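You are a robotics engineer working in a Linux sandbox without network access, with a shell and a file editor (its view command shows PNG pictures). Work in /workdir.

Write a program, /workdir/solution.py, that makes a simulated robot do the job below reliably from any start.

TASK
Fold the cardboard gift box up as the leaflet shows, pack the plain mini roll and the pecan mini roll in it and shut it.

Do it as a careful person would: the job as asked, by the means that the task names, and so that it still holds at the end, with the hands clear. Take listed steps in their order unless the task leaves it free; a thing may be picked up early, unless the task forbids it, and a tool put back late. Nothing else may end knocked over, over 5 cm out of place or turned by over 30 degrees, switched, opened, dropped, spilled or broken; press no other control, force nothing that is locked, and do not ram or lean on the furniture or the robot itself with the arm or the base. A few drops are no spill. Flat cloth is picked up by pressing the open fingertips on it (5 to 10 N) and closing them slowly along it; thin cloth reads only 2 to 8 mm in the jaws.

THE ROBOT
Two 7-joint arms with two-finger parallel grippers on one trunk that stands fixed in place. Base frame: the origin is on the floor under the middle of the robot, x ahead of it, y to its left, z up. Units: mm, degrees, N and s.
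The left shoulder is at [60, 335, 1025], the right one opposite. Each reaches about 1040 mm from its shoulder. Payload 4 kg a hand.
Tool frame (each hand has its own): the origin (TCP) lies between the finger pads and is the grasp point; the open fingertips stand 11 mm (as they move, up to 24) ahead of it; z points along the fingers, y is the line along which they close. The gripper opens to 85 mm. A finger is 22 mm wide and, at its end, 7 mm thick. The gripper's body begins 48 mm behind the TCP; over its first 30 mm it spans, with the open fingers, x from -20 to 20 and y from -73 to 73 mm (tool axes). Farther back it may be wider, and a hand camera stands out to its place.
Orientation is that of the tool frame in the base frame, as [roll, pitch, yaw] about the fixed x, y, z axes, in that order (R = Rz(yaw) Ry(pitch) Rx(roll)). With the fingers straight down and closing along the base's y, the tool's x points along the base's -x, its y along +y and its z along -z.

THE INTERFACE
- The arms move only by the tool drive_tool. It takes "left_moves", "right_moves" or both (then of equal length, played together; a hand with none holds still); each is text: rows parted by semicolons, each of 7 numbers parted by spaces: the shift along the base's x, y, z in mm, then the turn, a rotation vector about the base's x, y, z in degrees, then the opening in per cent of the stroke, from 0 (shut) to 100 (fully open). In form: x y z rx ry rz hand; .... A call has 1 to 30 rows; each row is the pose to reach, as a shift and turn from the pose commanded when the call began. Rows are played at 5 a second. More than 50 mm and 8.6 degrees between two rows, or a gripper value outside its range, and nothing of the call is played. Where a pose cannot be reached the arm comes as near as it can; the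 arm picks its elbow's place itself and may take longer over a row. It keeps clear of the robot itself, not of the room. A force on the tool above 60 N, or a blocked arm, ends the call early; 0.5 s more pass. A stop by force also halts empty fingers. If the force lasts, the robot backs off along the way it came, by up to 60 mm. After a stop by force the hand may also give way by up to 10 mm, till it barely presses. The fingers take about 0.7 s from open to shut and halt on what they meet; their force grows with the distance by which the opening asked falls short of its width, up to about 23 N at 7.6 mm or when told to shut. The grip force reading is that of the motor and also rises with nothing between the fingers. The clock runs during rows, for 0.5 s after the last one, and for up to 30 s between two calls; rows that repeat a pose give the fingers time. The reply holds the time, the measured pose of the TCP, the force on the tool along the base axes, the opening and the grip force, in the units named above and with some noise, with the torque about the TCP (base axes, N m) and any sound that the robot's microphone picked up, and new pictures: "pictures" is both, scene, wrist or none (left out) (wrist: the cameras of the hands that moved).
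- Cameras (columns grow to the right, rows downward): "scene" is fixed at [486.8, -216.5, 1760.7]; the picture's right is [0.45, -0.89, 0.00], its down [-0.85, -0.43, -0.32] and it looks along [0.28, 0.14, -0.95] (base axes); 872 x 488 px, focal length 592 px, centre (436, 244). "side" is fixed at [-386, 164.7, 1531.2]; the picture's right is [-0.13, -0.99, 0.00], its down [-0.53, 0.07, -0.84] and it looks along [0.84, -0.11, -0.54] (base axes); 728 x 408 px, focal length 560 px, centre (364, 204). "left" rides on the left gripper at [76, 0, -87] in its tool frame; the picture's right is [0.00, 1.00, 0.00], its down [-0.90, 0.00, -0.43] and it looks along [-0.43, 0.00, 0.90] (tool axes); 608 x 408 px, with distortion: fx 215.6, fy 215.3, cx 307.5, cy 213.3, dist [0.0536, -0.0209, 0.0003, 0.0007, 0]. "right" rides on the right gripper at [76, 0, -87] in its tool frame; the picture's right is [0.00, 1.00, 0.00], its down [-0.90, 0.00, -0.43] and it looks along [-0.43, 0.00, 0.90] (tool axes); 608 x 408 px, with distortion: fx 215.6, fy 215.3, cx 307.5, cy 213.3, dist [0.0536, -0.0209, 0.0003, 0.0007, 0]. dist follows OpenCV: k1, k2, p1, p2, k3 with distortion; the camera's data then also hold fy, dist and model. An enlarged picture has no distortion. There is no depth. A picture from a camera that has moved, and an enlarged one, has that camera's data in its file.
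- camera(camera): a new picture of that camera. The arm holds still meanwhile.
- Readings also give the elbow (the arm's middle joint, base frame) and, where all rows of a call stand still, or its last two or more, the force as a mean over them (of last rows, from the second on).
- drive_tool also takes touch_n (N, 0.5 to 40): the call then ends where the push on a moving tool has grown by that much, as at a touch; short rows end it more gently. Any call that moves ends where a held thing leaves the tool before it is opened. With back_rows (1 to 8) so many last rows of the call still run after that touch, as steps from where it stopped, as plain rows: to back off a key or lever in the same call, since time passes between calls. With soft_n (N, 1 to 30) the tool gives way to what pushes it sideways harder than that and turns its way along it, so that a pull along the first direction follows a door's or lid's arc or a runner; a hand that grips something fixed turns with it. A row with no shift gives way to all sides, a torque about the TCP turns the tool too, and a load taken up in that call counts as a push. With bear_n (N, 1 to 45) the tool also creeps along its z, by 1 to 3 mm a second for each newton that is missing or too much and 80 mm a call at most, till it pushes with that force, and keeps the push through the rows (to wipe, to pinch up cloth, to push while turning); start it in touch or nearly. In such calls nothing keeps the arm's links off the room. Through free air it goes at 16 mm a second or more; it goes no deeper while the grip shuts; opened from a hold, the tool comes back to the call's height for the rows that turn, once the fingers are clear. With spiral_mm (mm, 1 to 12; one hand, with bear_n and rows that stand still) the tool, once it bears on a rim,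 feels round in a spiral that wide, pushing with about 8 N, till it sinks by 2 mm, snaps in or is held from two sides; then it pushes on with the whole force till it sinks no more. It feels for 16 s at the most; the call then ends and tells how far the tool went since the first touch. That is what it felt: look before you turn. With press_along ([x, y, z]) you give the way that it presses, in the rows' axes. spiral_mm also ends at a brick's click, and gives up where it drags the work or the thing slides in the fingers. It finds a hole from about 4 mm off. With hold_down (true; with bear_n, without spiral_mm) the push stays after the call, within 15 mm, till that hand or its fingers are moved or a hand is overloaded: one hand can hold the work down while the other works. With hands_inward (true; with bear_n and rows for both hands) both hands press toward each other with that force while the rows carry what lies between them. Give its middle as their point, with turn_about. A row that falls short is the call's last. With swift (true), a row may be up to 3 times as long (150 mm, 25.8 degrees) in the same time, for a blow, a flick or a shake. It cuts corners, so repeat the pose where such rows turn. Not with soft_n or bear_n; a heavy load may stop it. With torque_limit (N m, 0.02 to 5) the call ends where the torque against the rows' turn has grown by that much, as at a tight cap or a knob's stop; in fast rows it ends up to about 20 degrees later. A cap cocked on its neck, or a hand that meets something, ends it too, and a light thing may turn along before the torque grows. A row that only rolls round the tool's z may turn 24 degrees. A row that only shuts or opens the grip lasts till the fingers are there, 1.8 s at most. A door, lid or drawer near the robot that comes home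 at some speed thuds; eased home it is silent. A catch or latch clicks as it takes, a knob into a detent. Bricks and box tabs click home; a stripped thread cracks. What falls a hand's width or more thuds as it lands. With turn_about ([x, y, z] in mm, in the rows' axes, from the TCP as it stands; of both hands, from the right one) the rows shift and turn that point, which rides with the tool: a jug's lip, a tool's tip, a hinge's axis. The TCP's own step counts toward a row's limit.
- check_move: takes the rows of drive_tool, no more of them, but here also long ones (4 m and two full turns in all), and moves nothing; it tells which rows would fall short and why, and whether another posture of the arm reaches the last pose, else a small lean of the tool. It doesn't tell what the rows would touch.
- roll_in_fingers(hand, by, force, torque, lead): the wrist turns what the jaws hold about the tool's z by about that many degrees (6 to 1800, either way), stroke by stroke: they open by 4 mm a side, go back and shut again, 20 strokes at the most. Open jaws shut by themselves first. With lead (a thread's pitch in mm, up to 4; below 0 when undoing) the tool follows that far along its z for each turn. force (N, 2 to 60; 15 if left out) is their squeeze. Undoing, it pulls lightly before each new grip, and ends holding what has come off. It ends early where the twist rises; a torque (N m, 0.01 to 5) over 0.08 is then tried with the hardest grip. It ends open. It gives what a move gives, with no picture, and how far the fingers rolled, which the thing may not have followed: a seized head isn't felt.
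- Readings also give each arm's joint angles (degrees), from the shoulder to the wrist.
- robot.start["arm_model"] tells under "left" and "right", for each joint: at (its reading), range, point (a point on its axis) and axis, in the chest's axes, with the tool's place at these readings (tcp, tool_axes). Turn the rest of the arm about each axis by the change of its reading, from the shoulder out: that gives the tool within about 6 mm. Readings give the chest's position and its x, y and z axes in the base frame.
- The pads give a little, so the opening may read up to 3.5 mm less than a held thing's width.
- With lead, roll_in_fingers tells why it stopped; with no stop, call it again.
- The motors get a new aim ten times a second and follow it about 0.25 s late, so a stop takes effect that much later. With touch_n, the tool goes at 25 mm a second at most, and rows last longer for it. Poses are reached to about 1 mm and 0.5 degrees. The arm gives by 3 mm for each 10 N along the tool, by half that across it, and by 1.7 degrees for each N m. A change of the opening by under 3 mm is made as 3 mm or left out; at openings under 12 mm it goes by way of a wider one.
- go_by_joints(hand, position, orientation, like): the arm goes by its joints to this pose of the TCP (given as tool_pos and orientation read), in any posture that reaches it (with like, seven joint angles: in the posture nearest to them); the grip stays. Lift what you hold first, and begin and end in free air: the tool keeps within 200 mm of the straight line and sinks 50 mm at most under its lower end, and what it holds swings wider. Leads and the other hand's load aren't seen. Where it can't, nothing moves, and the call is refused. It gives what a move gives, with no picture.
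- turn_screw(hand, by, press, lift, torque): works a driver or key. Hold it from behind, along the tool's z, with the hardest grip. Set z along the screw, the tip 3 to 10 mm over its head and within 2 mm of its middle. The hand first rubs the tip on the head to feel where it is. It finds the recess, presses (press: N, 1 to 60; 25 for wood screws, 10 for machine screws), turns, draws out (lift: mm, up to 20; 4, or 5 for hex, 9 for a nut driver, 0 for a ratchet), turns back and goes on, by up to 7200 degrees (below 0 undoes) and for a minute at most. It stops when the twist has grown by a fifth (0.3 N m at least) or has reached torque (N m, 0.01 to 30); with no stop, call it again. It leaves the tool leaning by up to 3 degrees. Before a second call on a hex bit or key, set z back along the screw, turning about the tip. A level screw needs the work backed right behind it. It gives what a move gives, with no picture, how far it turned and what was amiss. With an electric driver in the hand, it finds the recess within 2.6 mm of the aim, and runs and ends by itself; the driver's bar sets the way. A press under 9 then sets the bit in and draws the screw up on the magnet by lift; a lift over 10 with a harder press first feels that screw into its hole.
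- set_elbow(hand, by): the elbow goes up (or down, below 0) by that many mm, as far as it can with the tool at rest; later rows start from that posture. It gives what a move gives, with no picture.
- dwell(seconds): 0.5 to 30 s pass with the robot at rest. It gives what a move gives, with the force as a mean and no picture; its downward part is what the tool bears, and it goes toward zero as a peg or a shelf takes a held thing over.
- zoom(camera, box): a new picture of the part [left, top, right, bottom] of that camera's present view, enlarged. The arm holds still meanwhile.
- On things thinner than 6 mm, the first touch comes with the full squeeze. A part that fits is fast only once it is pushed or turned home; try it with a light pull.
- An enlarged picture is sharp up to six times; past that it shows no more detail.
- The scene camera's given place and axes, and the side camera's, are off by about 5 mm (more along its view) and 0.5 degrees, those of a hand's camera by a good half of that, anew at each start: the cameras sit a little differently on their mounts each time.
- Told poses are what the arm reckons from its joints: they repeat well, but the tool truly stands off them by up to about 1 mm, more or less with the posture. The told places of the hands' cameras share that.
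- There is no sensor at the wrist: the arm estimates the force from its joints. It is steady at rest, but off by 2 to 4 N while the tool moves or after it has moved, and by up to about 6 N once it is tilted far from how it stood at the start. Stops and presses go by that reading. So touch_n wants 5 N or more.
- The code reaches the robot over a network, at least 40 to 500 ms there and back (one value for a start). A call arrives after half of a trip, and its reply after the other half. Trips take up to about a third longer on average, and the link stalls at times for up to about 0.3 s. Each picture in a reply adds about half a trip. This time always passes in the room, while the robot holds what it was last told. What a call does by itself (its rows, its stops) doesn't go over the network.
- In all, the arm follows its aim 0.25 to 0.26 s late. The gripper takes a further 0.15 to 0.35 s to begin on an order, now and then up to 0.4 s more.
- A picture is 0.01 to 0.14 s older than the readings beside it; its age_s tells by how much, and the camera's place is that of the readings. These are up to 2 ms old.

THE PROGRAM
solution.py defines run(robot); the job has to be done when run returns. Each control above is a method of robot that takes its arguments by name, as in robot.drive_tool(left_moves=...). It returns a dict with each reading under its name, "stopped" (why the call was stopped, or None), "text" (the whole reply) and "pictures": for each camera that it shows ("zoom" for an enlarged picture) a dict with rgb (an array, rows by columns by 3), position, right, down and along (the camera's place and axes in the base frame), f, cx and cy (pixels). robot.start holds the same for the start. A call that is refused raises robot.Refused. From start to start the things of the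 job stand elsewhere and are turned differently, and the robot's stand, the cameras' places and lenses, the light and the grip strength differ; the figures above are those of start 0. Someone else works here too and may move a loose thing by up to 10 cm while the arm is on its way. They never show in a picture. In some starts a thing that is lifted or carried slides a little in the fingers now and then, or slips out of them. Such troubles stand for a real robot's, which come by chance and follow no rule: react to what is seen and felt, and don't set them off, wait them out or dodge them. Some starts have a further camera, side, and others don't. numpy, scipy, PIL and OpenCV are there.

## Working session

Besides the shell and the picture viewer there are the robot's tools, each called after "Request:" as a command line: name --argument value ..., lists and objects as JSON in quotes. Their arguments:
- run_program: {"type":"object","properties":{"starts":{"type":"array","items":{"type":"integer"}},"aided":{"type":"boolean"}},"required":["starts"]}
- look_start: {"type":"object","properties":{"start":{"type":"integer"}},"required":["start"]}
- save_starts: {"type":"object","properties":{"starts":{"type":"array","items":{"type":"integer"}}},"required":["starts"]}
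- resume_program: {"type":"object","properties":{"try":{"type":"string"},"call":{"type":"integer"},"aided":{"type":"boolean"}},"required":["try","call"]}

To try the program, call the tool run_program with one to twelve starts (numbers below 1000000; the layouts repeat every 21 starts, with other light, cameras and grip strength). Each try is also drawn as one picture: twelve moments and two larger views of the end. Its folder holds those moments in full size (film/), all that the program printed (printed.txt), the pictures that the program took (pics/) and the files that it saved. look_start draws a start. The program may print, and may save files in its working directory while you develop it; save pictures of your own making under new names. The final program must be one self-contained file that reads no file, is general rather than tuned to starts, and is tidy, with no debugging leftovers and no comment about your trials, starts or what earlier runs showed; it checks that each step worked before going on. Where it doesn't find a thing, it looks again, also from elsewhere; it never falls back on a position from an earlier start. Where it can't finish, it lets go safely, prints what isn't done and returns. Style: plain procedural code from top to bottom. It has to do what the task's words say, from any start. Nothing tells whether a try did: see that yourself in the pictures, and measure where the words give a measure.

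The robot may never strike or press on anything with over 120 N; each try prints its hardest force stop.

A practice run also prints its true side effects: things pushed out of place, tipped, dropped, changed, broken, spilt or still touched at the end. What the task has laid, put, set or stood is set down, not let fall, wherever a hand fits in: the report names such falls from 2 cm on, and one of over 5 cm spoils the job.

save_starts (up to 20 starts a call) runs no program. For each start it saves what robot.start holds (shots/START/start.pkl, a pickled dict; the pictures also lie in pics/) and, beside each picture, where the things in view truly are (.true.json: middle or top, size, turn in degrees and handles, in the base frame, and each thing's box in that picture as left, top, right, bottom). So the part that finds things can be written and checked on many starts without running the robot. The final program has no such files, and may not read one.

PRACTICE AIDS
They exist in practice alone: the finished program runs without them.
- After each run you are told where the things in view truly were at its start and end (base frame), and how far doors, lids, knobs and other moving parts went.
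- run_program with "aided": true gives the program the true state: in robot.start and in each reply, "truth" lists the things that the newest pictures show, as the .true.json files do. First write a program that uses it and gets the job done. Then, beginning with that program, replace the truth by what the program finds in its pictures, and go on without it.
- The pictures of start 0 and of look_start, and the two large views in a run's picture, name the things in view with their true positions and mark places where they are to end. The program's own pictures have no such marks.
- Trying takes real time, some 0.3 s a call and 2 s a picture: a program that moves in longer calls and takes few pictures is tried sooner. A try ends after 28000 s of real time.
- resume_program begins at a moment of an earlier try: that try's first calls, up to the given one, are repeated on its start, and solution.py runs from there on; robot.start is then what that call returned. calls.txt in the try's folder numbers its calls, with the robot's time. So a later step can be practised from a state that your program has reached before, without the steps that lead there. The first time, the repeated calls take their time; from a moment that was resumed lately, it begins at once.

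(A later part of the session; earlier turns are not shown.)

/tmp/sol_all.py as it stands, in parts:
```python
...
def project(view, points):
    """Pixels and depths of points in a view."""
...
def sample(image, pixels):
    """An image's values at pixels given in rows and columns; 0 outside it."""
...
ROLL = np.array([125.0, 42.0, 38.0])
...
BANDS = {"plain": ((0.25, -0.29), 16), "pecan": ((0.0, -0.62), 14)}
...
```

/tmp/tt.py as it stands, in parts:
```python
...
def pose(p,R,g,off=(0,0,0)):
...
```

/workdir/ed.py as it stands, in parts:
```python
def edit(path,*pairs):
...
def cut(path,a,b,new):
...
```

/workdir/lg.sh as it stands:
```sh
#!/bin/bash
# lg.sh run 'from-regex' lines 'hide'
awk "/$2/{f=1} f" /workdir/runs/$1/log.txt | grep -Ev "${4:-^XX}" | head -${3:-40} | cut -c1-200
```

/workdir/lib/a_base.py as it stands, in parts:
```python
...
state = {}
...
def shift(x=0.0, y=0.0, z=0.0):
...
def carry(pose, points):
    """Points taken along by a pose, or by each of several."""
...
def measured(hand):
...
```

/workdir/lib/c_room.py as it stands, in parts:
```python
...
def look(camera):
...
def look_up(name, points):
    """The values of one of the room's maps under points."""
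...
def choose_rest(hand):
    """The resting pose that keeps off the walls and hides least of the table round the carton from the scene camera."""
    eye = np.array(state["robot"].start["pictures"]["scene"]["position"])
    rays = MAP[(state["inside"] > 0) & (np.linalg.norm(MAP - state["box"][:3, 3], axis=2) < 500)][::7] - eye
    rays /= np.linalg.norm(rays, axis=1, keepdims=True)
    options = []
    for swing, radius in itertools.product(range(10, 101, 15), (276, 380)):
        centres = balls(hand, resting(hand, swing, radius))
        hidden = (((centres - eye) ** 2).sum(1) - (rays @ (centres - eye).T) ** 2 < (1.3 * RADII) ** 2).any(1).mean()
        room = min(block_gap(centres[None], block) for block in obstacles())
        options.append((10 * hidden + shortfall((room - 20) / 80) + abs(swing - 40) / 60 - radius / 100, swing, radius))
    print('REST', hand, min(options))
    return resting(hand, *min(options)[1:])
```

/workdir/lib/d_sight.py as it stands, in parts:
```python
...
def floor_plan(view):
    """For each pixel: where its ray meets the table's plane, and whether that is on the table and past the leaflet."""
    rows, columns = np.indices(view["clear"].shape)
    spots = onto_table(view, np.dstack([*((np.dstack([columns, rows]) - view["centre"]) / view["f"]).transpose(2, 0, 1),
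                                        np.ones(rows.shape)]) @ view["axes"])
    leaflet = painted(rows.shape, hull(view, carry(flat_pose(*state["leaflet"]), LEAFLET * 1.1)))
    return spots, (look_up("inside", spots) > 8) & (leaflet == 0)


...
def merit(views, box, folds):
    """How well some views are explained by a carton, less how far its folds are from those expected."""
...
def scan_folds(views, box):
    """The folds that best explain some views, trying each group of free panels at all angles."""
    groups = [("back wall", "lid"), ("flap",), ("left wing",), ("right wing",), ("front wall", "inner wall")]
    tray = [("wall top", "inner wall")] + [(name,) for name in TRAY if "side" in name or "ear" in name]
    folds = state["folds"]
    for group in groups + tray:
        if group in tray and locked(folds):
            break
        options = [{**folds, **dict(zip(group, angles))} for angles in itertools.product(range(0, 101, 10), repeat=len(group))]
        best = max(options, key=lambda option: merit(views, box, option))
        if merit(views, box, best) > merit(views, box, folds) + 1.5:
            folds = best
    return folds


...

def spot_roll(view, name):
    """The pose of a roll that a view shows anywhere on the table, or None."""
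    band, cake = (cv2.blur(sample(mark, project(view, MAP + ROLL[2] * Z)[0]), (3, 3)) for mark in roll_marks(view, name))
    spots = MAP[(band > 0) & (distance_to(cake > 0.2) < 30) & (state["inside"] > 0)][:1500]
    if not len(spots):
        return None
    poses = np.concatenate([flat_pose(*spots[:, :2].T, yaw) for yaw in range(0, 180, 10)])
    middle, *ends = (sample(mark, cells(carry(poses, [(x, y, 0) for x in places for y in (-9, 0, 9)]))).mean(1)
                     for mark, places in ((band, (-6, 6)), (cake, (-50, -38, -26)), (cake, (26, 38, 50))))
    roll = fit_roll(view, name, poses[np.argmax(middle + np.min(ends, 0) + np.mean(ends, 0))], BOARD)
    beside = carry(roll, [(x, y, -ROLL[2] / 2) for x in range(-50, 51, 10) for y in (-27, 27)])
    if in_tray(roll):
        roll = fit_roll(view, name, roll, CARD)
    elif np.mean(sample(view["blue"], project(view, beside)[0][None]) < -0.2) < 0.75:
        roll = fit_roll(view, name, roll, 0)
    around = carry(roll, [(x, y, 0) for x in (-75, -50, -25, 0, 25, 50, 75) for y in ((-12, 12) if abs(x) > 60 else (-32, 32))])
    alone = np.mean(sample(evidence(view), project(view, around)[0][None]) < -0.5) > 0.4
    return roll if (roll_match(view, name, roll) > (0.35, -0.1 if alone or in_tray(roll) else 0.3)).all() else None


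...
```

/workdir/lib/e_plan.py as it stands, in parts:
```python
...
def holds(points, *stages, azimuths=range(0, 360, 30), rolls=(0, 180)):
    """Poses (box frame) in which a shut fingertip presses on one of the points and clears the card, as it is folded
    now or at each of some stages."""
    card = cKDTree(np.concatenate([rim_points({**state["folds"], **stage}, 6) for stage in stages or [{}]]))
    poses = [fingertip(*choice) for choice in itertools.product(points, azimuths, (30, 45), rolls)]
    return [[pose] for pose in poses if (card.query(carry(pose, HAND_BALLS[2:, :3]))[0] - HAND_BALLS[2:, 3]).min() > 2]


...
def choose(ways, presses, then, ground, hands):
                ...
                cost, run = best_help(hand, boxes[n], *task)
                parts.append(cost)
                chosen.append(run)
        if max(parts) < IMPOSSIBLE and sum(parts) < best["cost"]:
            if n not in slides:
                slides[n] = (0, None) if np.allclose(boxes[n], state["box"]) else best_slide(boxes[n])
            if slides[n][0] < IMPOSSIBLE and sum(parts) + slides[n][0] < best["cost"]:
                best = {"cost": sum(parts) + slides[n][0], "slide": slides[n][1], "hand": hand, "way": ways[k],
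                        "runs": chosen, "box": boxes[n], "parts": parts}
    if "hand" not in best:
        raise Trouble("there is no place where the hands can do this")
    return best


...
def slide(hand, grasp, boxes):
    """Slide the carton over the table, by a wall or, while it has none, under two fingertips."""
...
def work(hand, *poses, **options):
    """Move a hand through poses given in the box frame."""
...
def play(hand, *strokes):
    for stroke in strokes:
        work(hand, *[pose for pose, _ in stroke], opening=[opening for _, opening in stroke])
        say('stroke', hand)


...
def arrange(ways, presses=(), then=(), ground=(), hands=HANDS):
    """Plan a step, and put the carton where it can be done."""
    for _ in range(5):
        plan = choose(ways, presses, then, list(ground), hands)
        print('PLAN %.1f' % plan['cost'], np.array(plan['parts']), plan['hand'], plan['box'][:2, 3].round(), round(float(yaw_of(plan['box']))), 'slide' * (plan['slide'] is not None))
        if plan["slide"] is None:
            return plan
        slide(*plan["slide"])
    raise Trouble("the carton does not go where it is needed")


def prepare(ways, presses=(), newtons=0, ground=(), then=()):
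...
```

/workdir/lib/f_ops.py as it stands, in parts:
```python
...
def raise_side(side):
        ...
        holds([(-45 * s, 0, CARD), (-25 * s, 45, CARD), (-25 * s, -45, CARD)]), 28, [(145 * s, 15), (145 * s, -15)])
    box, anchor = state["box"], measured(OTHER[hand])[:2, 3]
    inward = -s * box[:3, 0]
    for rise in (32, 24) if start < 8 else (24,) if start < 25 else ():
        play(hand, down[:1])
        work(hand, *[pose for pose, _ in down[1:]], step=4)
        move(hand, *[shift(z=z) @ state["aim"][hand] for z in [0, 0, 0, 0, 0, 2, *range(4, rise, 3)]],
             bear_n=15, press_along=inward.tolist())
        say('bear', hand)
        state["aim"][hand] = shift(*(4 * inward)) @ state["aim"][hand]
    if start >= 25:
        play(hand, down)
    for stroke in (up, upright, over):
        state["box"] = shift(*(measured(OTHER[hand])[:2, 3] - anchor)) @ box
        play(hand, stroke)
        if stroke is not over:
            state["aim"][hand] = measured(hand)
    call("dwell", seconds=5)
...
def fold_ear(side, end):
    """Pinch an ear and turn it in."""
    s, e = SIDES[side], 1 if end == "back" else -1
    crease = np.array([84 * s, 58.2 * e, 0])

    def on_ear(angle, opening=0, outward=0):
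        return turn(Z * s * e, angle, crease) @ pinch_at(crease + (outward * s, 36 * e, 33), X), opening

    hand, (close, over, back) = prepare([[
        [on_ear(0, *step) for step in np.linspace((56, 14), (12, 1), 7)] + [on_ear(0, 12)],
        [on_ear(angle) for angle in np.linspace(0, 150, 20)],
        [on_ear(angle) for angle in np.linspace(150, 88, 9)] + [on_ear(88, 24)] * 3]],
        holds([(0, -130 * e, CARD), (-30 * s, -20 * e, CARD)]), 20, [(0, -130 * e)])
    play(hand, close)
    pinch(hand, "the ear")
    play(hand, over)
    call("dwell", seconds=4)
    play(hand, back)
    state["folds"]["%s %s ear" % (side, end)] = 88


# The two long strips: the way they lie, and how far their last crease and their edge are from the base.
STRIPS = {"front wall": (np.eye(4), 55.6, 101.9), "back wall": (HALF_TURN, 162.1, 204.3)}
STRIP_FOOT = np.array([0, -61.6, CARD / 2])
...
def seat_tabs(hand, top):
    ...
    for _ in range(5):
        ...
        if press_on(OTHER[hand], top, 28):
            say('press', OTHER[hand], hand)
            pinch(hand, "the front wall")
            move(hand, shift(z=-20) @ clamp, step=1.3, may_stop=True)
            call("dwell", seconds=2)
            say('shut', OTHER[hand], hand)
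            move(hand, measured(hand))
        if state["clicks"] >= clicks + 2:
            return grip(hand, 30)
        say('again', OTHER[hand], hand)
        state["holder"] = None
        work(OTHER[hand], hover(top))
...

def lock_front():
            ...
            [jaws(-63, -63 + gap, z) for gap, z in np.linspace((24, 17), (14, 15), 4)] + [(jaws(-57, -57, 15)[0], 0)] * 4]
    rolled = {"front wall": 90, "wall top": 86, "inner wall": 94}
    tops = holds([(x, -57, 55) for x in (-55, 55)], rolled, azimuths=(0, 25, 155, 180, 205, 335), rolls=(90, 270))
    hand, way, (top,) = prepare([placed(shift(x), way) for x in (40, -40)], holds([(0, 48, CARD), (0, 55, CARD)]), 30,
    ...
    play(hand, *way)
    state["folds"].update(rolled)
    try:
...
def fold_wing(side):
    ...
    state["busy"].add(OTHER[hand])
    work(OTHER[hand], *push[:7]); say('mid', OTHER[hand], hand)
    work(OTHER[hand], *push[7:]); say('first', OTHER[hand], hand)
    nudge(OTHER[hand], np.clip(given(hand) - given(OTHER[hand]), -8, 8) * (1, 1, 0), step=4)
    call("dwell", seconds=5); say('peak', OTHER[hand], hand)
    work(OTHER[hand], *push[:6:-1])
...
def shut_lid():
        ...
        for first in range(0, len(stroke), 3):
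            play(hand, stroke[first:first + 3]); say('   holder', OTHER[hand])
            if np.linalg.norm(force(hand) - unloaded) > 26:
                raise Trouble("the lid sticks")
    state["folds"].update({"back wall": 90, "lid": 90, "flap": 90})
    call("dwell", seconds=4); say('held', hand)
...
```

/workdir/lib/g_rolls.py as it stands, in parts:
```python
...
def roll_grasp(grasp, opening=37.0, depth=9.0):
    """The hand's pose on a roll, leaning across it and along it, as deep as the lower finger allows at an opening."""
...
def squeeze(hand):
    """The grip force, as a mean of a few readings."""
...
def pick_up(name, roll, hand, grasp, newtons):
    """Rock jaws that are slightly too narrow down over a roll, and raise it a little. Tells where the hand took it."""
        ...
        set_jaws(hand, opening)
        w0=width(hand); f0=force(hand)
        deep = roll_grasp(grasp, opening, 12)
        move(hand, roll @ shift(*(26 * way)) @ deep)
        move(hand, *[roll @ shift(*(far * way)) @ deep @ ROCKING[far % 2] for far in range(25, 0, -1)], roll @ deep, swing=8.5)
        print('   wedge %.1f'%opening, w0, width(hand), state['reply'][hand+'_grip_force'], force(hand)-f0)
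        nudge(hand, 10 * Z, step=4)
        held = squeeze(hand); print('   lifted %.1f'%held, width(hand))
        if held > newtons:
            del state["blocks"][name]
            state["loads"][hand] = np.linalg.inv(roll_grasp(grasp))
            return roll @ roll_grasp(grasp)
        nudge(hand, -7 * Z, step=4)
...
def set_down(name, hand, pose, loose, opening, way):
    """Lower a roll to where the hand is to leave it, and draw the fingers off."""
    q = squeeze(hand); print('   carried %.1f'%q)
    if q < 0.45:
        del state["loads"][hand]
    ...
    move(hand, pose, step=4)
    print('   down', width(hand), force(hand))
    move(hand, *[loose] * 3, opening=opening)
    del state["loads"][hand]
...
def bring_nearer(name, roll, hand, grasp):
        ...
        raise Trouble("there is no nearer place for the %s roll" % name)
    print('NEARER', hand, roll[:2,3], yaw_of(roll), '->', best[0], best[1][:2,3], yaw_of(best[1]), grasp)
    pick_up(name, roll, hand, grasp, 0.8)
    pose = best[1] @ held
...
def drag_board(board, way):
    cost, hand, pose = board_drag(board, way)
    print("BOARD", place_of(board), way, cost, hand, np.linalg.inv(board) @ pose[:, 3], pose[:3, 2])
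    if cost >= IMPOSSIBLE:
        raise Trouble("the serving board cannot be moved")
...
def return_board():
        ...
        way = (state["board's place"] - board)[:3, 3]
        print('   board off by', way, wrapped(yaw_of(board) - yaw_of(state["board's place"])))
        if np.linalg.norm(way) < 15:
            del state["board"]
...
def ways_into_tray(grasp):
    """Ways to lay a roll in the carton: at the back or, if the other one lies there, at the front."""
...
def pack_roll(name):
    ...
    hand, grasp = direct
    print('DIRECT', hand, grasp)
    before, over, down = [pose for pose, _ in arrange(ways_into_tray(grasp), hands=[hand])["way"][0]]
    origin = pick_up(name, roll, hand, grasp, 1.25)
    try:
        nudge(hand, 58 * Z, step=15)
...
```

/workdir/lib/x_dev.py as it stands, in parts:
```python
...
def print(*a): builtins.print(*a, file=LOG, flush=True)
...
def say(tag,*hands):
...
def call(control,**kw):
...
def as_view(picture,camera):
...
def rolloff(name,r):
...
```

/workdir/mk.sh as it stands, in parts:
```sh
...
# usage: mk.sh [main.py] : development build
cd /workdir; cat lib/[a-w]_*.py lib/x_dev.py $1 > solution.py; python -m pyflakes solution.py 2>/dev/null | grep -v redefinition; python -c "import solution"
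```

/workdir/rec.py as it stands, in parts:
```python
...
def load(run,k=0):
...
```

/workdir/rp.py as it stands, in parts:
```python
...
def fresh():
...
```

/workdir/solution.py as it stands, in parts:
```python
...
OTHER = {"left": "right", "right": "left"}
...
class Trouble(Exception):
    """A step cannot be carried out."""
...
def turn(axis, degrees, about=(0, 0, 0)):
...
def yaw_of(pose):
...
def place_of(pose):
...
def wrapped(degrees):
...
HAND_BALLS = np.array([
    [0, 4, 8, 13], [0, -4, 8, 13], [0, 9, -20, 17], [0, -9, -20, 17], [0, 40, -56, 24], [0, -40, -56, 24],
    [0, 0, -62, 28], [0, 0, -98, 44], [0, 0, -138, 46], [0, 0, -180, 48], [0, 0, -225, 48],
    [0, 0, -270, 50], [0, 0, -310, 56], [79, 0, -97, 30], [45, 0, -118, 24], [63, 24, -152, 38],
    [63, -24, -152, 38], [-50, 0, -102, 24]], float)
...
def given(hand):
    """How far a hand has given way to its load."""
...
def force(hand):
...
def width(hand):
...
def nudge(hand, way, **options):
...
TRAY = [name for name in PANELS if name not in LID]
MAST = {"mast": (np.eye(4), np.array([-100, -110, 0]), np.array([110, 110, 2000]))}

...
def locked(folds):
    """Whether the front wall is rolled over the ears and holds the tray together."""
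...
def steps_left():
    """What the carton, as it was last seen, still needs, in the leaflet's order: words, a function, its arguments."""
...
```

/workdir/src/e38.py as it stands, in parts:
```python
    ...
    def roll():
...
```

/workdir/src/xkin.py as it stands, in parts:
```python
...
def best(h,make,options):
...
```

```bash
cd /workdir; cat > /tmp/t2.py <<'E'
exec(open('/workdir/rp.py').read())
L=pickle.load(open('/tmp/held.pkl','rb')); R=[]; prof=[]
def along(view,name,roll):
    xs=np.arange(-50,50.1,.5)
    top=carry(roll,[(x,y,ROLL[2]/2-1) for y in(-8,0,8) for x in xs]).reshape(3,-1,3)
    cake=np.clip((sample((view['tint']@(1,-1)).astype(np.float32),project(view,top)[0]).mean(0)-.9)/.25,-1,1)
    half=BANDS[name][1]; offs=np.arange(-18,18.1,.5)
    sc=[np.mean(cake[abs(abs(xs-o)-half-5)<5])-np.mean(cake[abs(abs(xs-o)-half+5)<5]) for o in offs]
    return offs[np.argmax(sc)],max(sc),cake
for run,f,n,t in L:
    q=pickle.load(open(f,'rb')); h=q['camera']; load=q['loads'][h]; fresh()
    state['reply']=q['reply']; state['lenses']=q['lenses']; state['loads']=q['loads']
    v=as_view({**q['picture'],'rgb':cv2.imdecode(q['picture']['rgb'],1)},h); M=measured(h)@load
    e=carry(np.linalg.inv(M),t['centre']); s=np.sign(load[0,0])
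    o,sc,cake=along(v,n,M@shift(z=e[2])); o2=along(v,n,M)[0]; prof.append(cake)
    R.append([n=='plain',e[0]*s,e[2],(o-e[0])*s,(o2-e[0])*s,sc,t['tilt'],np.degrees(np.arcsin(load[2,0]*s))])
R=np.array(R); G=R[R[:,6]<5]; print(G[np.argsort(G[:,-1])]); 
for k in (0,1): print(G[G[:,0]==k].mean(0),G[G[:,0]==k].std(0))
print(R[R[:,6]>=5])
E
python /tmp/t2.py
```

```text
[[  1.    2.1   1.   -0.1  -3.6   1.7   1.  -30. ]
 [  0.    1.8  -1.4  -0.3   4.7   1.7   1.  -30. ]
 [  0.    0.6   3.6  -0.1  -6.1   1.8   0.  -15. ]
 [  1.   -0.6   1.7   2.1  -0.9   1.8   0.  -15. ]
 [  0.    0.1   0.8   1.9   0.9   1.4   4.  -15. ]
 [  1.   -9.5   2.7   1.5  -4.    1.9   1.  -15. ]
 [  0.    3.4  -4.8   1.1   8.1   1.8   4.  -15. ]
 [  1.   -3.1   1.9  -0.9  -2.9   1.9   2.   -0. ]
 [  0.   -5.7   1.4  -0.8  -1.8   1.8   2.    0. ]
 [  1.   -2.1   2.9   1.1  -1.9   1.9   0.    0. ]
 [  0.   -5.8   0.7  -0.2  -1.2   1.8   1.    0. ]
 [  1.   -8.5   3.1  -0.   -3.    1.9   1.    0. ]
 [  0.   -4.5  -1.8   0.5   2.    1.8   3.    0. ]
 [  1.   -6.9   2.    0.9  -1.6   1.8   1.    0. ]
 [  1.   -9.3   2.5   0.8  -2.2   1.8   1.    0. ]
 [  0.   -4.8   2.2   0.3  -2.2   1.9   0.    0. ]
 [  0.   -6.4   1.4  -0.1  -1.1   1.9   1.   -0. ]
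 [  1.   -5.    2.1  -0.   -2.    1.9   1.    0. ]
 [  0.   -3.6   0.9  -0.4  -0.9   1.8   1.    0. ]
 [  1.    2.    0.3   1.5   1.    2.    4.    0. ]
 [  0.   -1.8   2.4   1.8  -0.7   1.8   1.    0. ]
 [  0.   -8.4   0.5  -0.6  -1.1   1.9   1.    0. ]
 [  1.   -8.1   1.9   1.6   0.1   2.    1.    0. ]
 [  0.    3.1   1.9  -0.1  -1.6   1.8   1.    0. ]
 [  1.    4.6   1.2   0.9  -0.1   2.    1.    0. ]
 [  0.   -4.2   1.3   0.7  -0.8   1.9   1.    0. ]
 [  0.    1.9   0.4   2.1   1.6   1.9   3.    0. ]
 [  0.    1.2   0.7   0.3  -0.7   1.9   0.   -0. ]
 [  1.   -6.2   0.4   0.2   0.2   1.9   1.    0. ]
 [  0.   -4.5   1.6   0.   -1.5   1.9   1.    0. ]
 [  0.   -4.2   1.9   1.2  -0.8   1.8   1.    0. ]
 [  1.    3.2   1.1   0.3  -0.2   2.    0.   15. ]
 [  1.   -3.7   0.5  -0.3  -0.8   1.9   4.   15. ]
 [  1.   -0.1  -2.2  -0.4   0.6   2.    3.   15. ]
 [  1.   -1.8   0.3   0.3   0.3   2.    3.   30. ]
 [  1.    2.5   1.6  -1.   -1.5   2.    1.   30. ]
 [  1.    1.8  -1.7  -0.8  -0.8   2.    1.   30. ]
 [  0.   -2.4   0.   -0.1  -0.1   1.8   0.   30. ]
 [  0.    0.1  -2.2   0.9   0.9   1.8   1.   30. ]
 [  0.    0.6  -0.3  -0.1   0.4   1.8   1.   30. ]
 [  1.   -1.3  -4.8  -0.2   0.8   2.    3.   30. ]
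 [  1.   -0.8   3.2  -0.2  -0.7   2.    2.   30. ]
 [  1.    0.7   2.3  -0.7  -0.7   2.    1.   30. ]]
[ 0.  -2.1  0.5  0.4 -0.1  1.8  1.3  0.7] [ 0.   3.4  1.8  0.8  2.7  0.1  1.2 14.2]
[ 1.  -2.3  1.1  0.3 -1.1  1.9  1.5  7.5] [ 0.   4.2  1.9  0.9  1.4  0.1  1.2 16.8]
[[  0.   -1.9  -2.1  -2.1  -1.6   1.9  13.   30. ]
 [  1.   -0.9   0.3  -1.1  -1.1   2.    7.   30. ]
 [  0.   -5.4  -1.8  -6.1  -4.1   1.5  16.   15. ]
 [  1.   -2.4  -3.1  -6.1  -5.1   1.3  15.   15. ]
 [  0.   -1.8  -0.4   9.3   9.8   1.   15.  -15. ]
 [  0.   -1.1   1.4  -2.4  -3.4   1.9   8.   15. ]
 [  1.   -0.5   1.    2.   -1.    1.5   5.  -30. ]
 [  1.   -2.5  -1.8  -1.    0.5   1.5  16.   15. ]
 [  0.    0.8  -2.2  11.7  14.2   1.   15.  -15. ]
 [  1.   -3.7   0.8  -1.3  -1.8   1.7  10.   15. ]
 [  1.   -3.3  -0.8  11.8  12.8   1.   15.  -15. ]
 [  1.    0.5   0.   -1.5  -1.5   1.4  15.   15. ]
 [  0.   -2.8  -2.1  -3.2  -2.7   2.   12.   30. ]
 [  0.   -1.3   0.5  -1.2  -1.2   2.    7.   15. ]
 [  0.    1.9  -0.3  11.1  12.1   0.9   7.  -30. ]
 [  1.   -3.1  -3.8  -0.4   2.1   1.4  15.   15. ]
 [  0.    1.2  -1.4  -0.2   0.3   1.9   9.   15. ]
 [  1.    0.1  -2.4   7.9   9.9   1.   15.  -15. ]]
```

```bash
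cd /workdir; ./lg.sh 095_start64 '== fold in the flap' 26 'XX'; echo; ./lg.sh 095_start60 '== fold in the flap' 12 'XX'; grep -h "Could" runs/09[345]_*/log.txt | sort | uniq -c
```

```text
== fold in the flap
PLAN 1.7 [0.  1.6] right [611. -69.] 135 
  glance r [ 0.4 -5.3  0.3]
stroke #533 | r[-24.  44. 211.] e[0.6 0.5 0.3] F[1.3 0.8 1.6] w41.5 | box[  3. -51.  14.] y3 t11 LID=19 BW=64
stroke #534 | r[-24.  63. 201.] e[0.9 0.9 0. ] F[1.6 0.1 1.6] w14.9 | box[  4. -51.   9.] y3 t7 BW=60
Could not fold in the flap: the fingers missed the back wall.
SEEN #544 [648. -25. 141.] [ 0.8 -1.8  0.2] WT 86/91 IW 94/88 BW 31/36 LID 19/12
== fold in the flap
PLAN 2.8 [2.2 0.  0.5] right [600. -50.] 150 slide
  glance l [-1.1 -1.9  0.1]
SEEN #566 [599. -52. 150.] [-0.9  0.7  0.1] WT 86/91 IW 94/88 BW 32/36 LID 18/12
== fold in the flap
PLAN 0.4 [0.  0.  0.4] right [599. -52.] 150 
  glance l [-2.7 -0.4  0.3]
  glance r [ 1.1 -1.6 -0.5]
stroke #584 | r[-25.  43. 210.] e[ 0.1 -0.1 -0.4] F[2.9 0.  2. ] w42.5 | box[-1. -0.  3.] y1 t2 FW=89 RBE=88 BW=72 LID=21
stroke #585 | r[-26.  61. 201.] e[-0.7 -0.3  0.2] F[2.3 0.  2.4] w15.2 | box[-1. -1.  3.] y1 t1 BW=70
stroke #587 | r[-25. 189.  92.] e[-0.5 -1.3 -0.8] F[ 1.3 -5.   4.6] w2.8 | box[-0. -2.  2.] y0 t1 FL=100 LID=9 BW=14
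stroke #589 | r[-25. 160. 183.] e[-0.4 -0.1  0.3] F[ 0.3 -1.2  3.2] w48.7 | box[-1. -3.  2.] y0 t1 FL=57 BW=32 LID=11
SEEN #600 [602. -33. 152.] [ 0.9 -1.1  0.7] WT 86/93 IW 94/86 LID 9/11 FL 59/57
== pack the plain roll
  find plain [ 730. -223.  116.] 767.0 [-0.7  0.9  0.   0.   0. ]
DIRECT right (0, 0, 0)
PLAN 0.0 [0. 0.] right [602. -33.] 152 
  check plain [-0.4  0.2  0.   0.   0. ]
   wedge 36.3 36.3 37.5 3.2 [ 1.9 -0.1  4.7]

== fold in the flap
PLAN 1.5 [0.  1.5 0. ] left [473. 228.] -44 
  glance r [-0.5  1.1  0.1]
  glance l [-0.4  0.3  0.2]
stroke #540 | l[-25.  43. 211.] e[0.4 0.  0.2] F[-0.2 -0.1 -0.2] w42.4 | box[ 0. -0.  1.] y0 t0 IW=86 WT=94 RBE=89 BW=85 LID=6
stroke #541 | l[-25.  62. 200.] e[ 0.   0.1 -0.1] F[-0.4 -1.  -0.2] w15.2 | box[ 0. -0.  1.] y0 t0 BW=84
stroke #543 | l[-24. 191.  93.] e[0.9 0.7 0.2] F[-0.5  1.   2.1] w2.9 | box[ 0. -0.  1.] y0 t0 FL=103 LID=1 RBE=87 BW=21
stroke #545 | l[-24. 160. 183.] e[0.8 0.  0.1] F[-0.2 -1.5  0.3] w48.5 | box[ 0. -3.  4.] y0 t2 FL=58 BW=40
SEEN #555 [466. 219. -45.] [-0.3 -0.5 -0.1] WT 86/95 IW 94/85 BW 32/38 LID 7/0 FL 56/58
== pack the plain roll
  find plain [778.  50.  68.] 767.0 [-0.9 -0.4  0.  -1.   0. ]
DIRECT left (-10, 0, 0)
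      1 Could not fold in the flap: the fingers missed the back wall.
      1 Could not fold in the left wing: the carton is not where it was.
      4 Could not lock the front wall: the tabs do not click home.
      2 Could not pack the pecan roll: the pecan roll is not where it was.
      1 Could not pack the pecan roll: the pecan roll is out of reach.
      1 Could not pack the pecan roll: the pecan roll slipped out.
      1 Could not pack the plain roll: the plain roll is not where it was.
      7 Could not pack the plain roll: the plain roll is out of reach.
      3 Could not put the serving board back: the serving board cannot be moved.
      1 Could not raise the back wall: no free way for the left hand.
      1 Could not raise the back wall: no free way for the right hand.
```

```bash
cd /workdir; grep -h "^held" runs/09[345]_*/log.txt | sed -E 's/.* e\[([^]]*)\].*/\1/' | awk '{print $3}' | sort -n | tr '\n' ' '; rm -rf old/lib_095; cp -r lib old/lib_095; python - <<'E'
from ed import *
edit('lib/b_box.py',
('''MAST = {''','''ROLLED_OVER = {"front wall": 90, "wall top": 86, "inner wall": 94}
MAST = {'''))
edit('lib/c_room.py',("    print('REST', hand, min(options))\n",""))
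edit('lib/d_sight.py',
('''(look_up("inside", spots) > 8)''','''(look_up("inside", spots) > 12)'''),
('''        if merit(views, box, best) > merit(views, box, folds) + 1.5:
            folds = best
    return folds
''','''        if merit(views, box, best) > merit(views, box, folds) + (25 if "front wall" in group and locked(folds) else 1.5):
            folds = best
    # A front wall that has been rolled over stays upright only if its tabs hold it.
    held = folds.get("front wall", 0) > 80 and folds.get("wall top", 0) + folds.get("inner wall", 0) > 90
    return {**folds, **ROLLED_OVER} if held else folds
'''),
('''def spot_roll(view, name):''','''def band_offset(view, name, roll):
    """How far along itself a roll lies from a pose, by the edges of its band; 0 if they do not show."""
    places, offsets = np.arange(-42, 42.1, 0.5), np.arange(-16, 16.1, 0.5)
    top = carry(roll, [[(x, y, ROLL[2] / 2 - 1) for x in places] for y in (-8, 0, 8)])
    cake = np.clip((sample(view["tint"], project(view, top)[0]).mean(0) @ (1, -1) - 0.9) / 0.25, -1, 1)
    past_edge = abs(places - offsets[:, None]) - BANDS[name][1]
    contrast = (np.sign(past_edge) * (abs(past_edge) < 10)) @ cake / 40
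    return offsets[contrast.argmax()] if contrast.max() > 1.3 else 0.0


def spot_roll(view, name):'''))
edit('lib/e_plan.py',
('''    return [[pose] for pose in poses if (card.query(carry(pose, HAND_BALLS[2:, :3]))[0] - HAND_BALLS[2:, 3]).min() > 2]
''','''    rooms = (card.query(carry(np.array(poses), HAND_BALLS[2:, :3]))[0] - HAND_BALLS[2:, 3]).min(1)
    return [[pose] for pose, room in zip(poses, rooms) if room > (2 if rooms.max() > 2 else rooms.max() - 4)]
'''),
(''',
                        "runs": chosen, "box": boxes[n], "parts": parts}''',''',
                        "runs": chosen}'''),
("        say('stroke', hand)\n",""),
('''    for _ in range(5):
        plan = choose(ways, presses, then, list(ground), hands)
''','''    step = steps_left()[:1]
    for _ in range(5):
        plan = choose(ways, presses, then, list(ground), hands)
'''),
('''        slide(*plan["slide"])
''','''        slide(*plan["slide"])
        if steps_left()[:1] != step:
            raise Trouble("the carton is folded otherwise than it seemed")
'''))
cut('lib/e_plan.py',"        print('PLAN",'        if plan["slide"] is None','')
edit('lib/f_ops.py',
("        say('bear', hand)\n",""),("            say('press', OTHER[hand], hand)\n",""),("            say('shut', OTHER[hand], hand)\n",""),
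("        say('again', OTHER[hand], hand)\n",""),
('''    rolled = {"front wall": 90, "wall top": 86, "inner wall": 94}
''',''),('55)], rolled, azimuths','55)], ROLLED_OVER, azimuths'),('update(rolled)','update(ROLLED_OVER)'),
("""    work(OTHER[hand], *push[:7]); say('mid', OTHER[hand], hand)
    work(OTHER[hand], *push[7:]); say('first', OTHER[hand], hand)
""","""    work(OTHER[hand], *push[:7])
    work(OTHER[hand], *push[7:])
"""),
("; say('peak', OTHER[hand], hand)",""),("; say('   holder', OTHER[hand])",""))
cut('lib/f_ops.py','''    state["folds"].update({"back wall": 90, "lid": 90, "flap": 90})''',None,'''    call("dwell", seconds=4)
    home = given(hand)[2] < 5
    state["folds"].update({"back wall": 90, "lid": 90 if home else 70, "flap": 90})
    if not home:
        raise Trouble("the lid does not go home")
    nudge(hand, 15 * Z)
''')
edit('lib/g_rolls.py',
("        w0=width(hand); f0=force(hand)\n",""),
("        print('   wedge %.1f'%opening, w0, width(hand), state['reply'][hand+'_grip_force'], force(hand)-f0)\n","        crept = band_offset(look(hand), name, roll)\n"),
("; print('   lifted %.1f'%held, width(hand))",""),
('''np.linalg.inv(roll_grasp(grasp))
''','''np.linalg.inv(roll_grasp(grasp)) @ shift(crept)
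'''),
("""    q = squeeze(hand); print('   carried %.1f'%q)
    if q < 0.45:""","    if squeeze(hand) < 0.45:"),
("    print('   down', width(hand), force(hand))\n",""),
("    print('NEARER', hand, roll[:2,3], yaw_of(roll), '->', best[0], best[1][:2,3], yaw_of(best[1]), grasp)\n",""),
('''    print("BOARD", place_of(board), way, cost, hand, np.linalg.inv(board) @ pose[:, 3], pose[:3, 2])\n''',''),
('''        print('   board off by', way, wrapped(yaw_of(board) - yaw_of(state["board's place"])))\n''',''),
("    print('DIRECT', hand, grasp)\n",""),
('''    before, over, down = [pose for pose, _ in arrange(ways_into_tray(grasp), hands=[hand])["way"][0]]
    origin = pick_up(name, roll, hand, grasp, 1.25)
''','''    stroke, = arrange(ways_into_tray(grasp), hands=[hand])["way"]
    origin = pick_up(name, roll, hand, grasp, 1.25)
    # The lid's wings come down close beside the roll's ends, so it has to lie in the middle.
    before, over, down = [pose @ np.linalg.inv(state["loads"][hand] @ roll_grasp(grasp)) for pose, _ in stroke]
'''))
edit('lib/g_rolls.py',('''[pose @ np.linalg.inv(state["loads"][hand] @ roll_grasp(grasp)) for pose, _ in stroke]''','''[pose @ np.linalg.inv(state["loads"][hand] @ roll_grasp(grasp)) for pose, _ in stroke]'''))
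open('lib/x_dev.py','a').write('''
def tagged2(name,after):
    f=globals()[name]
    def g(*a,**k):
        r=f(*a,**k); after(r,*a); return r
    globals()[name]=g
_choose=choose
def choose(*a):
    p=_choose(*a)
    if state.get('arranging'): print('PLAN %.1f'%p['cost'],p['hand'],len(p['runs']),*([place_of(p['slide'][2][-1]).round(),'slide'] if p['slide'] else []))
    return p
_arrange=arrange
def arrange(*a,**k):
    state['arranging']=True
    try: return _arrange(*a,**k)
    finally: state['arranging']=False
_play=play
def play(hand,*strokes):
    for s in strokes: _play(hand,s); say('stroke',hand)
tagged2('press_on',lambda r,h,*a:say('press',h,OTHER[h]))
tagged2('seat_tabs',lambda r,h,*a:say('seated',h,OTHER[h]))
tagged2('squeeze',lambda r,h:print('   squeeze %.1f'%r,width(h)))
tagged2('band_offset',lambda r,v,n,roll:print('   crept',r,rolloff(n,roll@shift(r))))
tagged2('direct_grasp',lambda r,*a:print('DIRECT',r))
tagged2('bring_nearer',lambda r,n,roll,h,g:print('NEARER',h,place_of(roll),np.array(g)))
tagged2('drag_board',lambda r,b,w:print('BOARD',place_of(b),w))
tagged2('find_board',lambda r,*a:print('   board',place_of(r)))
tagged2('choose_rest',lambda r,h:print('REST',h,r[:3,3]))
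''')
E
./mk.sh; grep -n "print\|say(" lib/[a-w]_*.py; python - <<'E'
import numpy as np
exec(open('/workdir/solution.py').read().split('# ---------------------------------------------------------------- development aids')[0])
g=(10,15,180); G=roll_grasp(g); load=np.linalg.inv(G)@shift(7); P=shift(0,-18,23)@turn(Z,180)
print((P@G@np.linalg.inv(load@G)@load)[:3,3].round(2))
E
```

```text
-0.2 -0.1 -0.1 0. 0.1 0.1 0.1 0.2 0.2 0.2 0.2 0.2 0.2 0.2 0.3 0.3 0.4 0.4 0.4 0.4 0.5 0.5 0.6 0.6 0.6 0.7 0.7 0.8 0.9 8.4 lib/d_sight.py:236:    """For each pixel, from -1 to 1: how like a roll's band (with its white print) it is, and how like its cake.
lib/h_main.py:53:            print("Could not %s: %s." % (words, trouble))
lib/h_main.py:64:        print("Giving up: %s. Not done: %s." % (trouble, "; ".join(step[0] for step in steps_left())))
[  0. -18.  23.]
```

```bash
cd /workdir; ls; wc -l lib/*.py; cat mk.sh all.sh sum.sh
```

```text
all.sh
dbg.py
ed.py
fake.py
last.sh
lg.sh
lib
log.txt
mk.sh
my
old
pics
rec.py
rp.py
runs
shots
solution.py
src
start0
sum.sh
t_cal.py
t_insp.py
t_model.py
t_roll.py
t_roll2.py
t_rollcol.py
t_rollpics.py
t_room.py
tr.sh
  352 lib/a_base.py
   74 lib/b_box.py
  234 lib/c_room.py
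  437 lib/d_sight.py
  275 lib/e_plan.py
  276 lib/f_ops.py
  232 lib/g_rolls.py
   68 lib/h_main.py
  121 lib/x_dev.py
 2069 total
#!/bin/bash
# usage: mk.sh [main.py] : development build
cd /workdir; cat lib/[a-w]_*.py lib/x_dev.py $1 > solution.py; python -m pyflakes solution.py 2>/dev/null | grep -v redefinition; python -c "import solution"
#!/bin/bash
# dry run of solution.py on layouts; compact summary
cd /workdir; L=${@:-$(seq 0 20)}; cp ${SRC:-solution.py} /tmp/sol_all.py
echo $L | tr ' ' '\n' | SOL=/tmp/sol_all.py OMP_NUM_THREADS=1 OPENBLAS_NUM_THREADS=1 xargs -P2 -I{} sh -c 'nice -n 19 python fake.py {} > /tmp/f{}.txt 2>&1'
./sum.sh $L
#!/bin/bash
for n in ${@:-$(seq 0 20)}; do echo "$n slides $(grep -c 'slide$' /tmp/f$n.txt) worst $(grep ^PLAN /tmp/f$n.txt | grep -v slide | cut -d' ' -f2 | sort -n | tail -1) $(tail -1 /tmp/f$n.txt | cut -d' ' -f3- | cut -c1-100) $(grep -E 'Could|Giving' /tmp/f$n.txt | cut -c1-100 | uniq | head -3 | tr '\n' ' ')"; done
```

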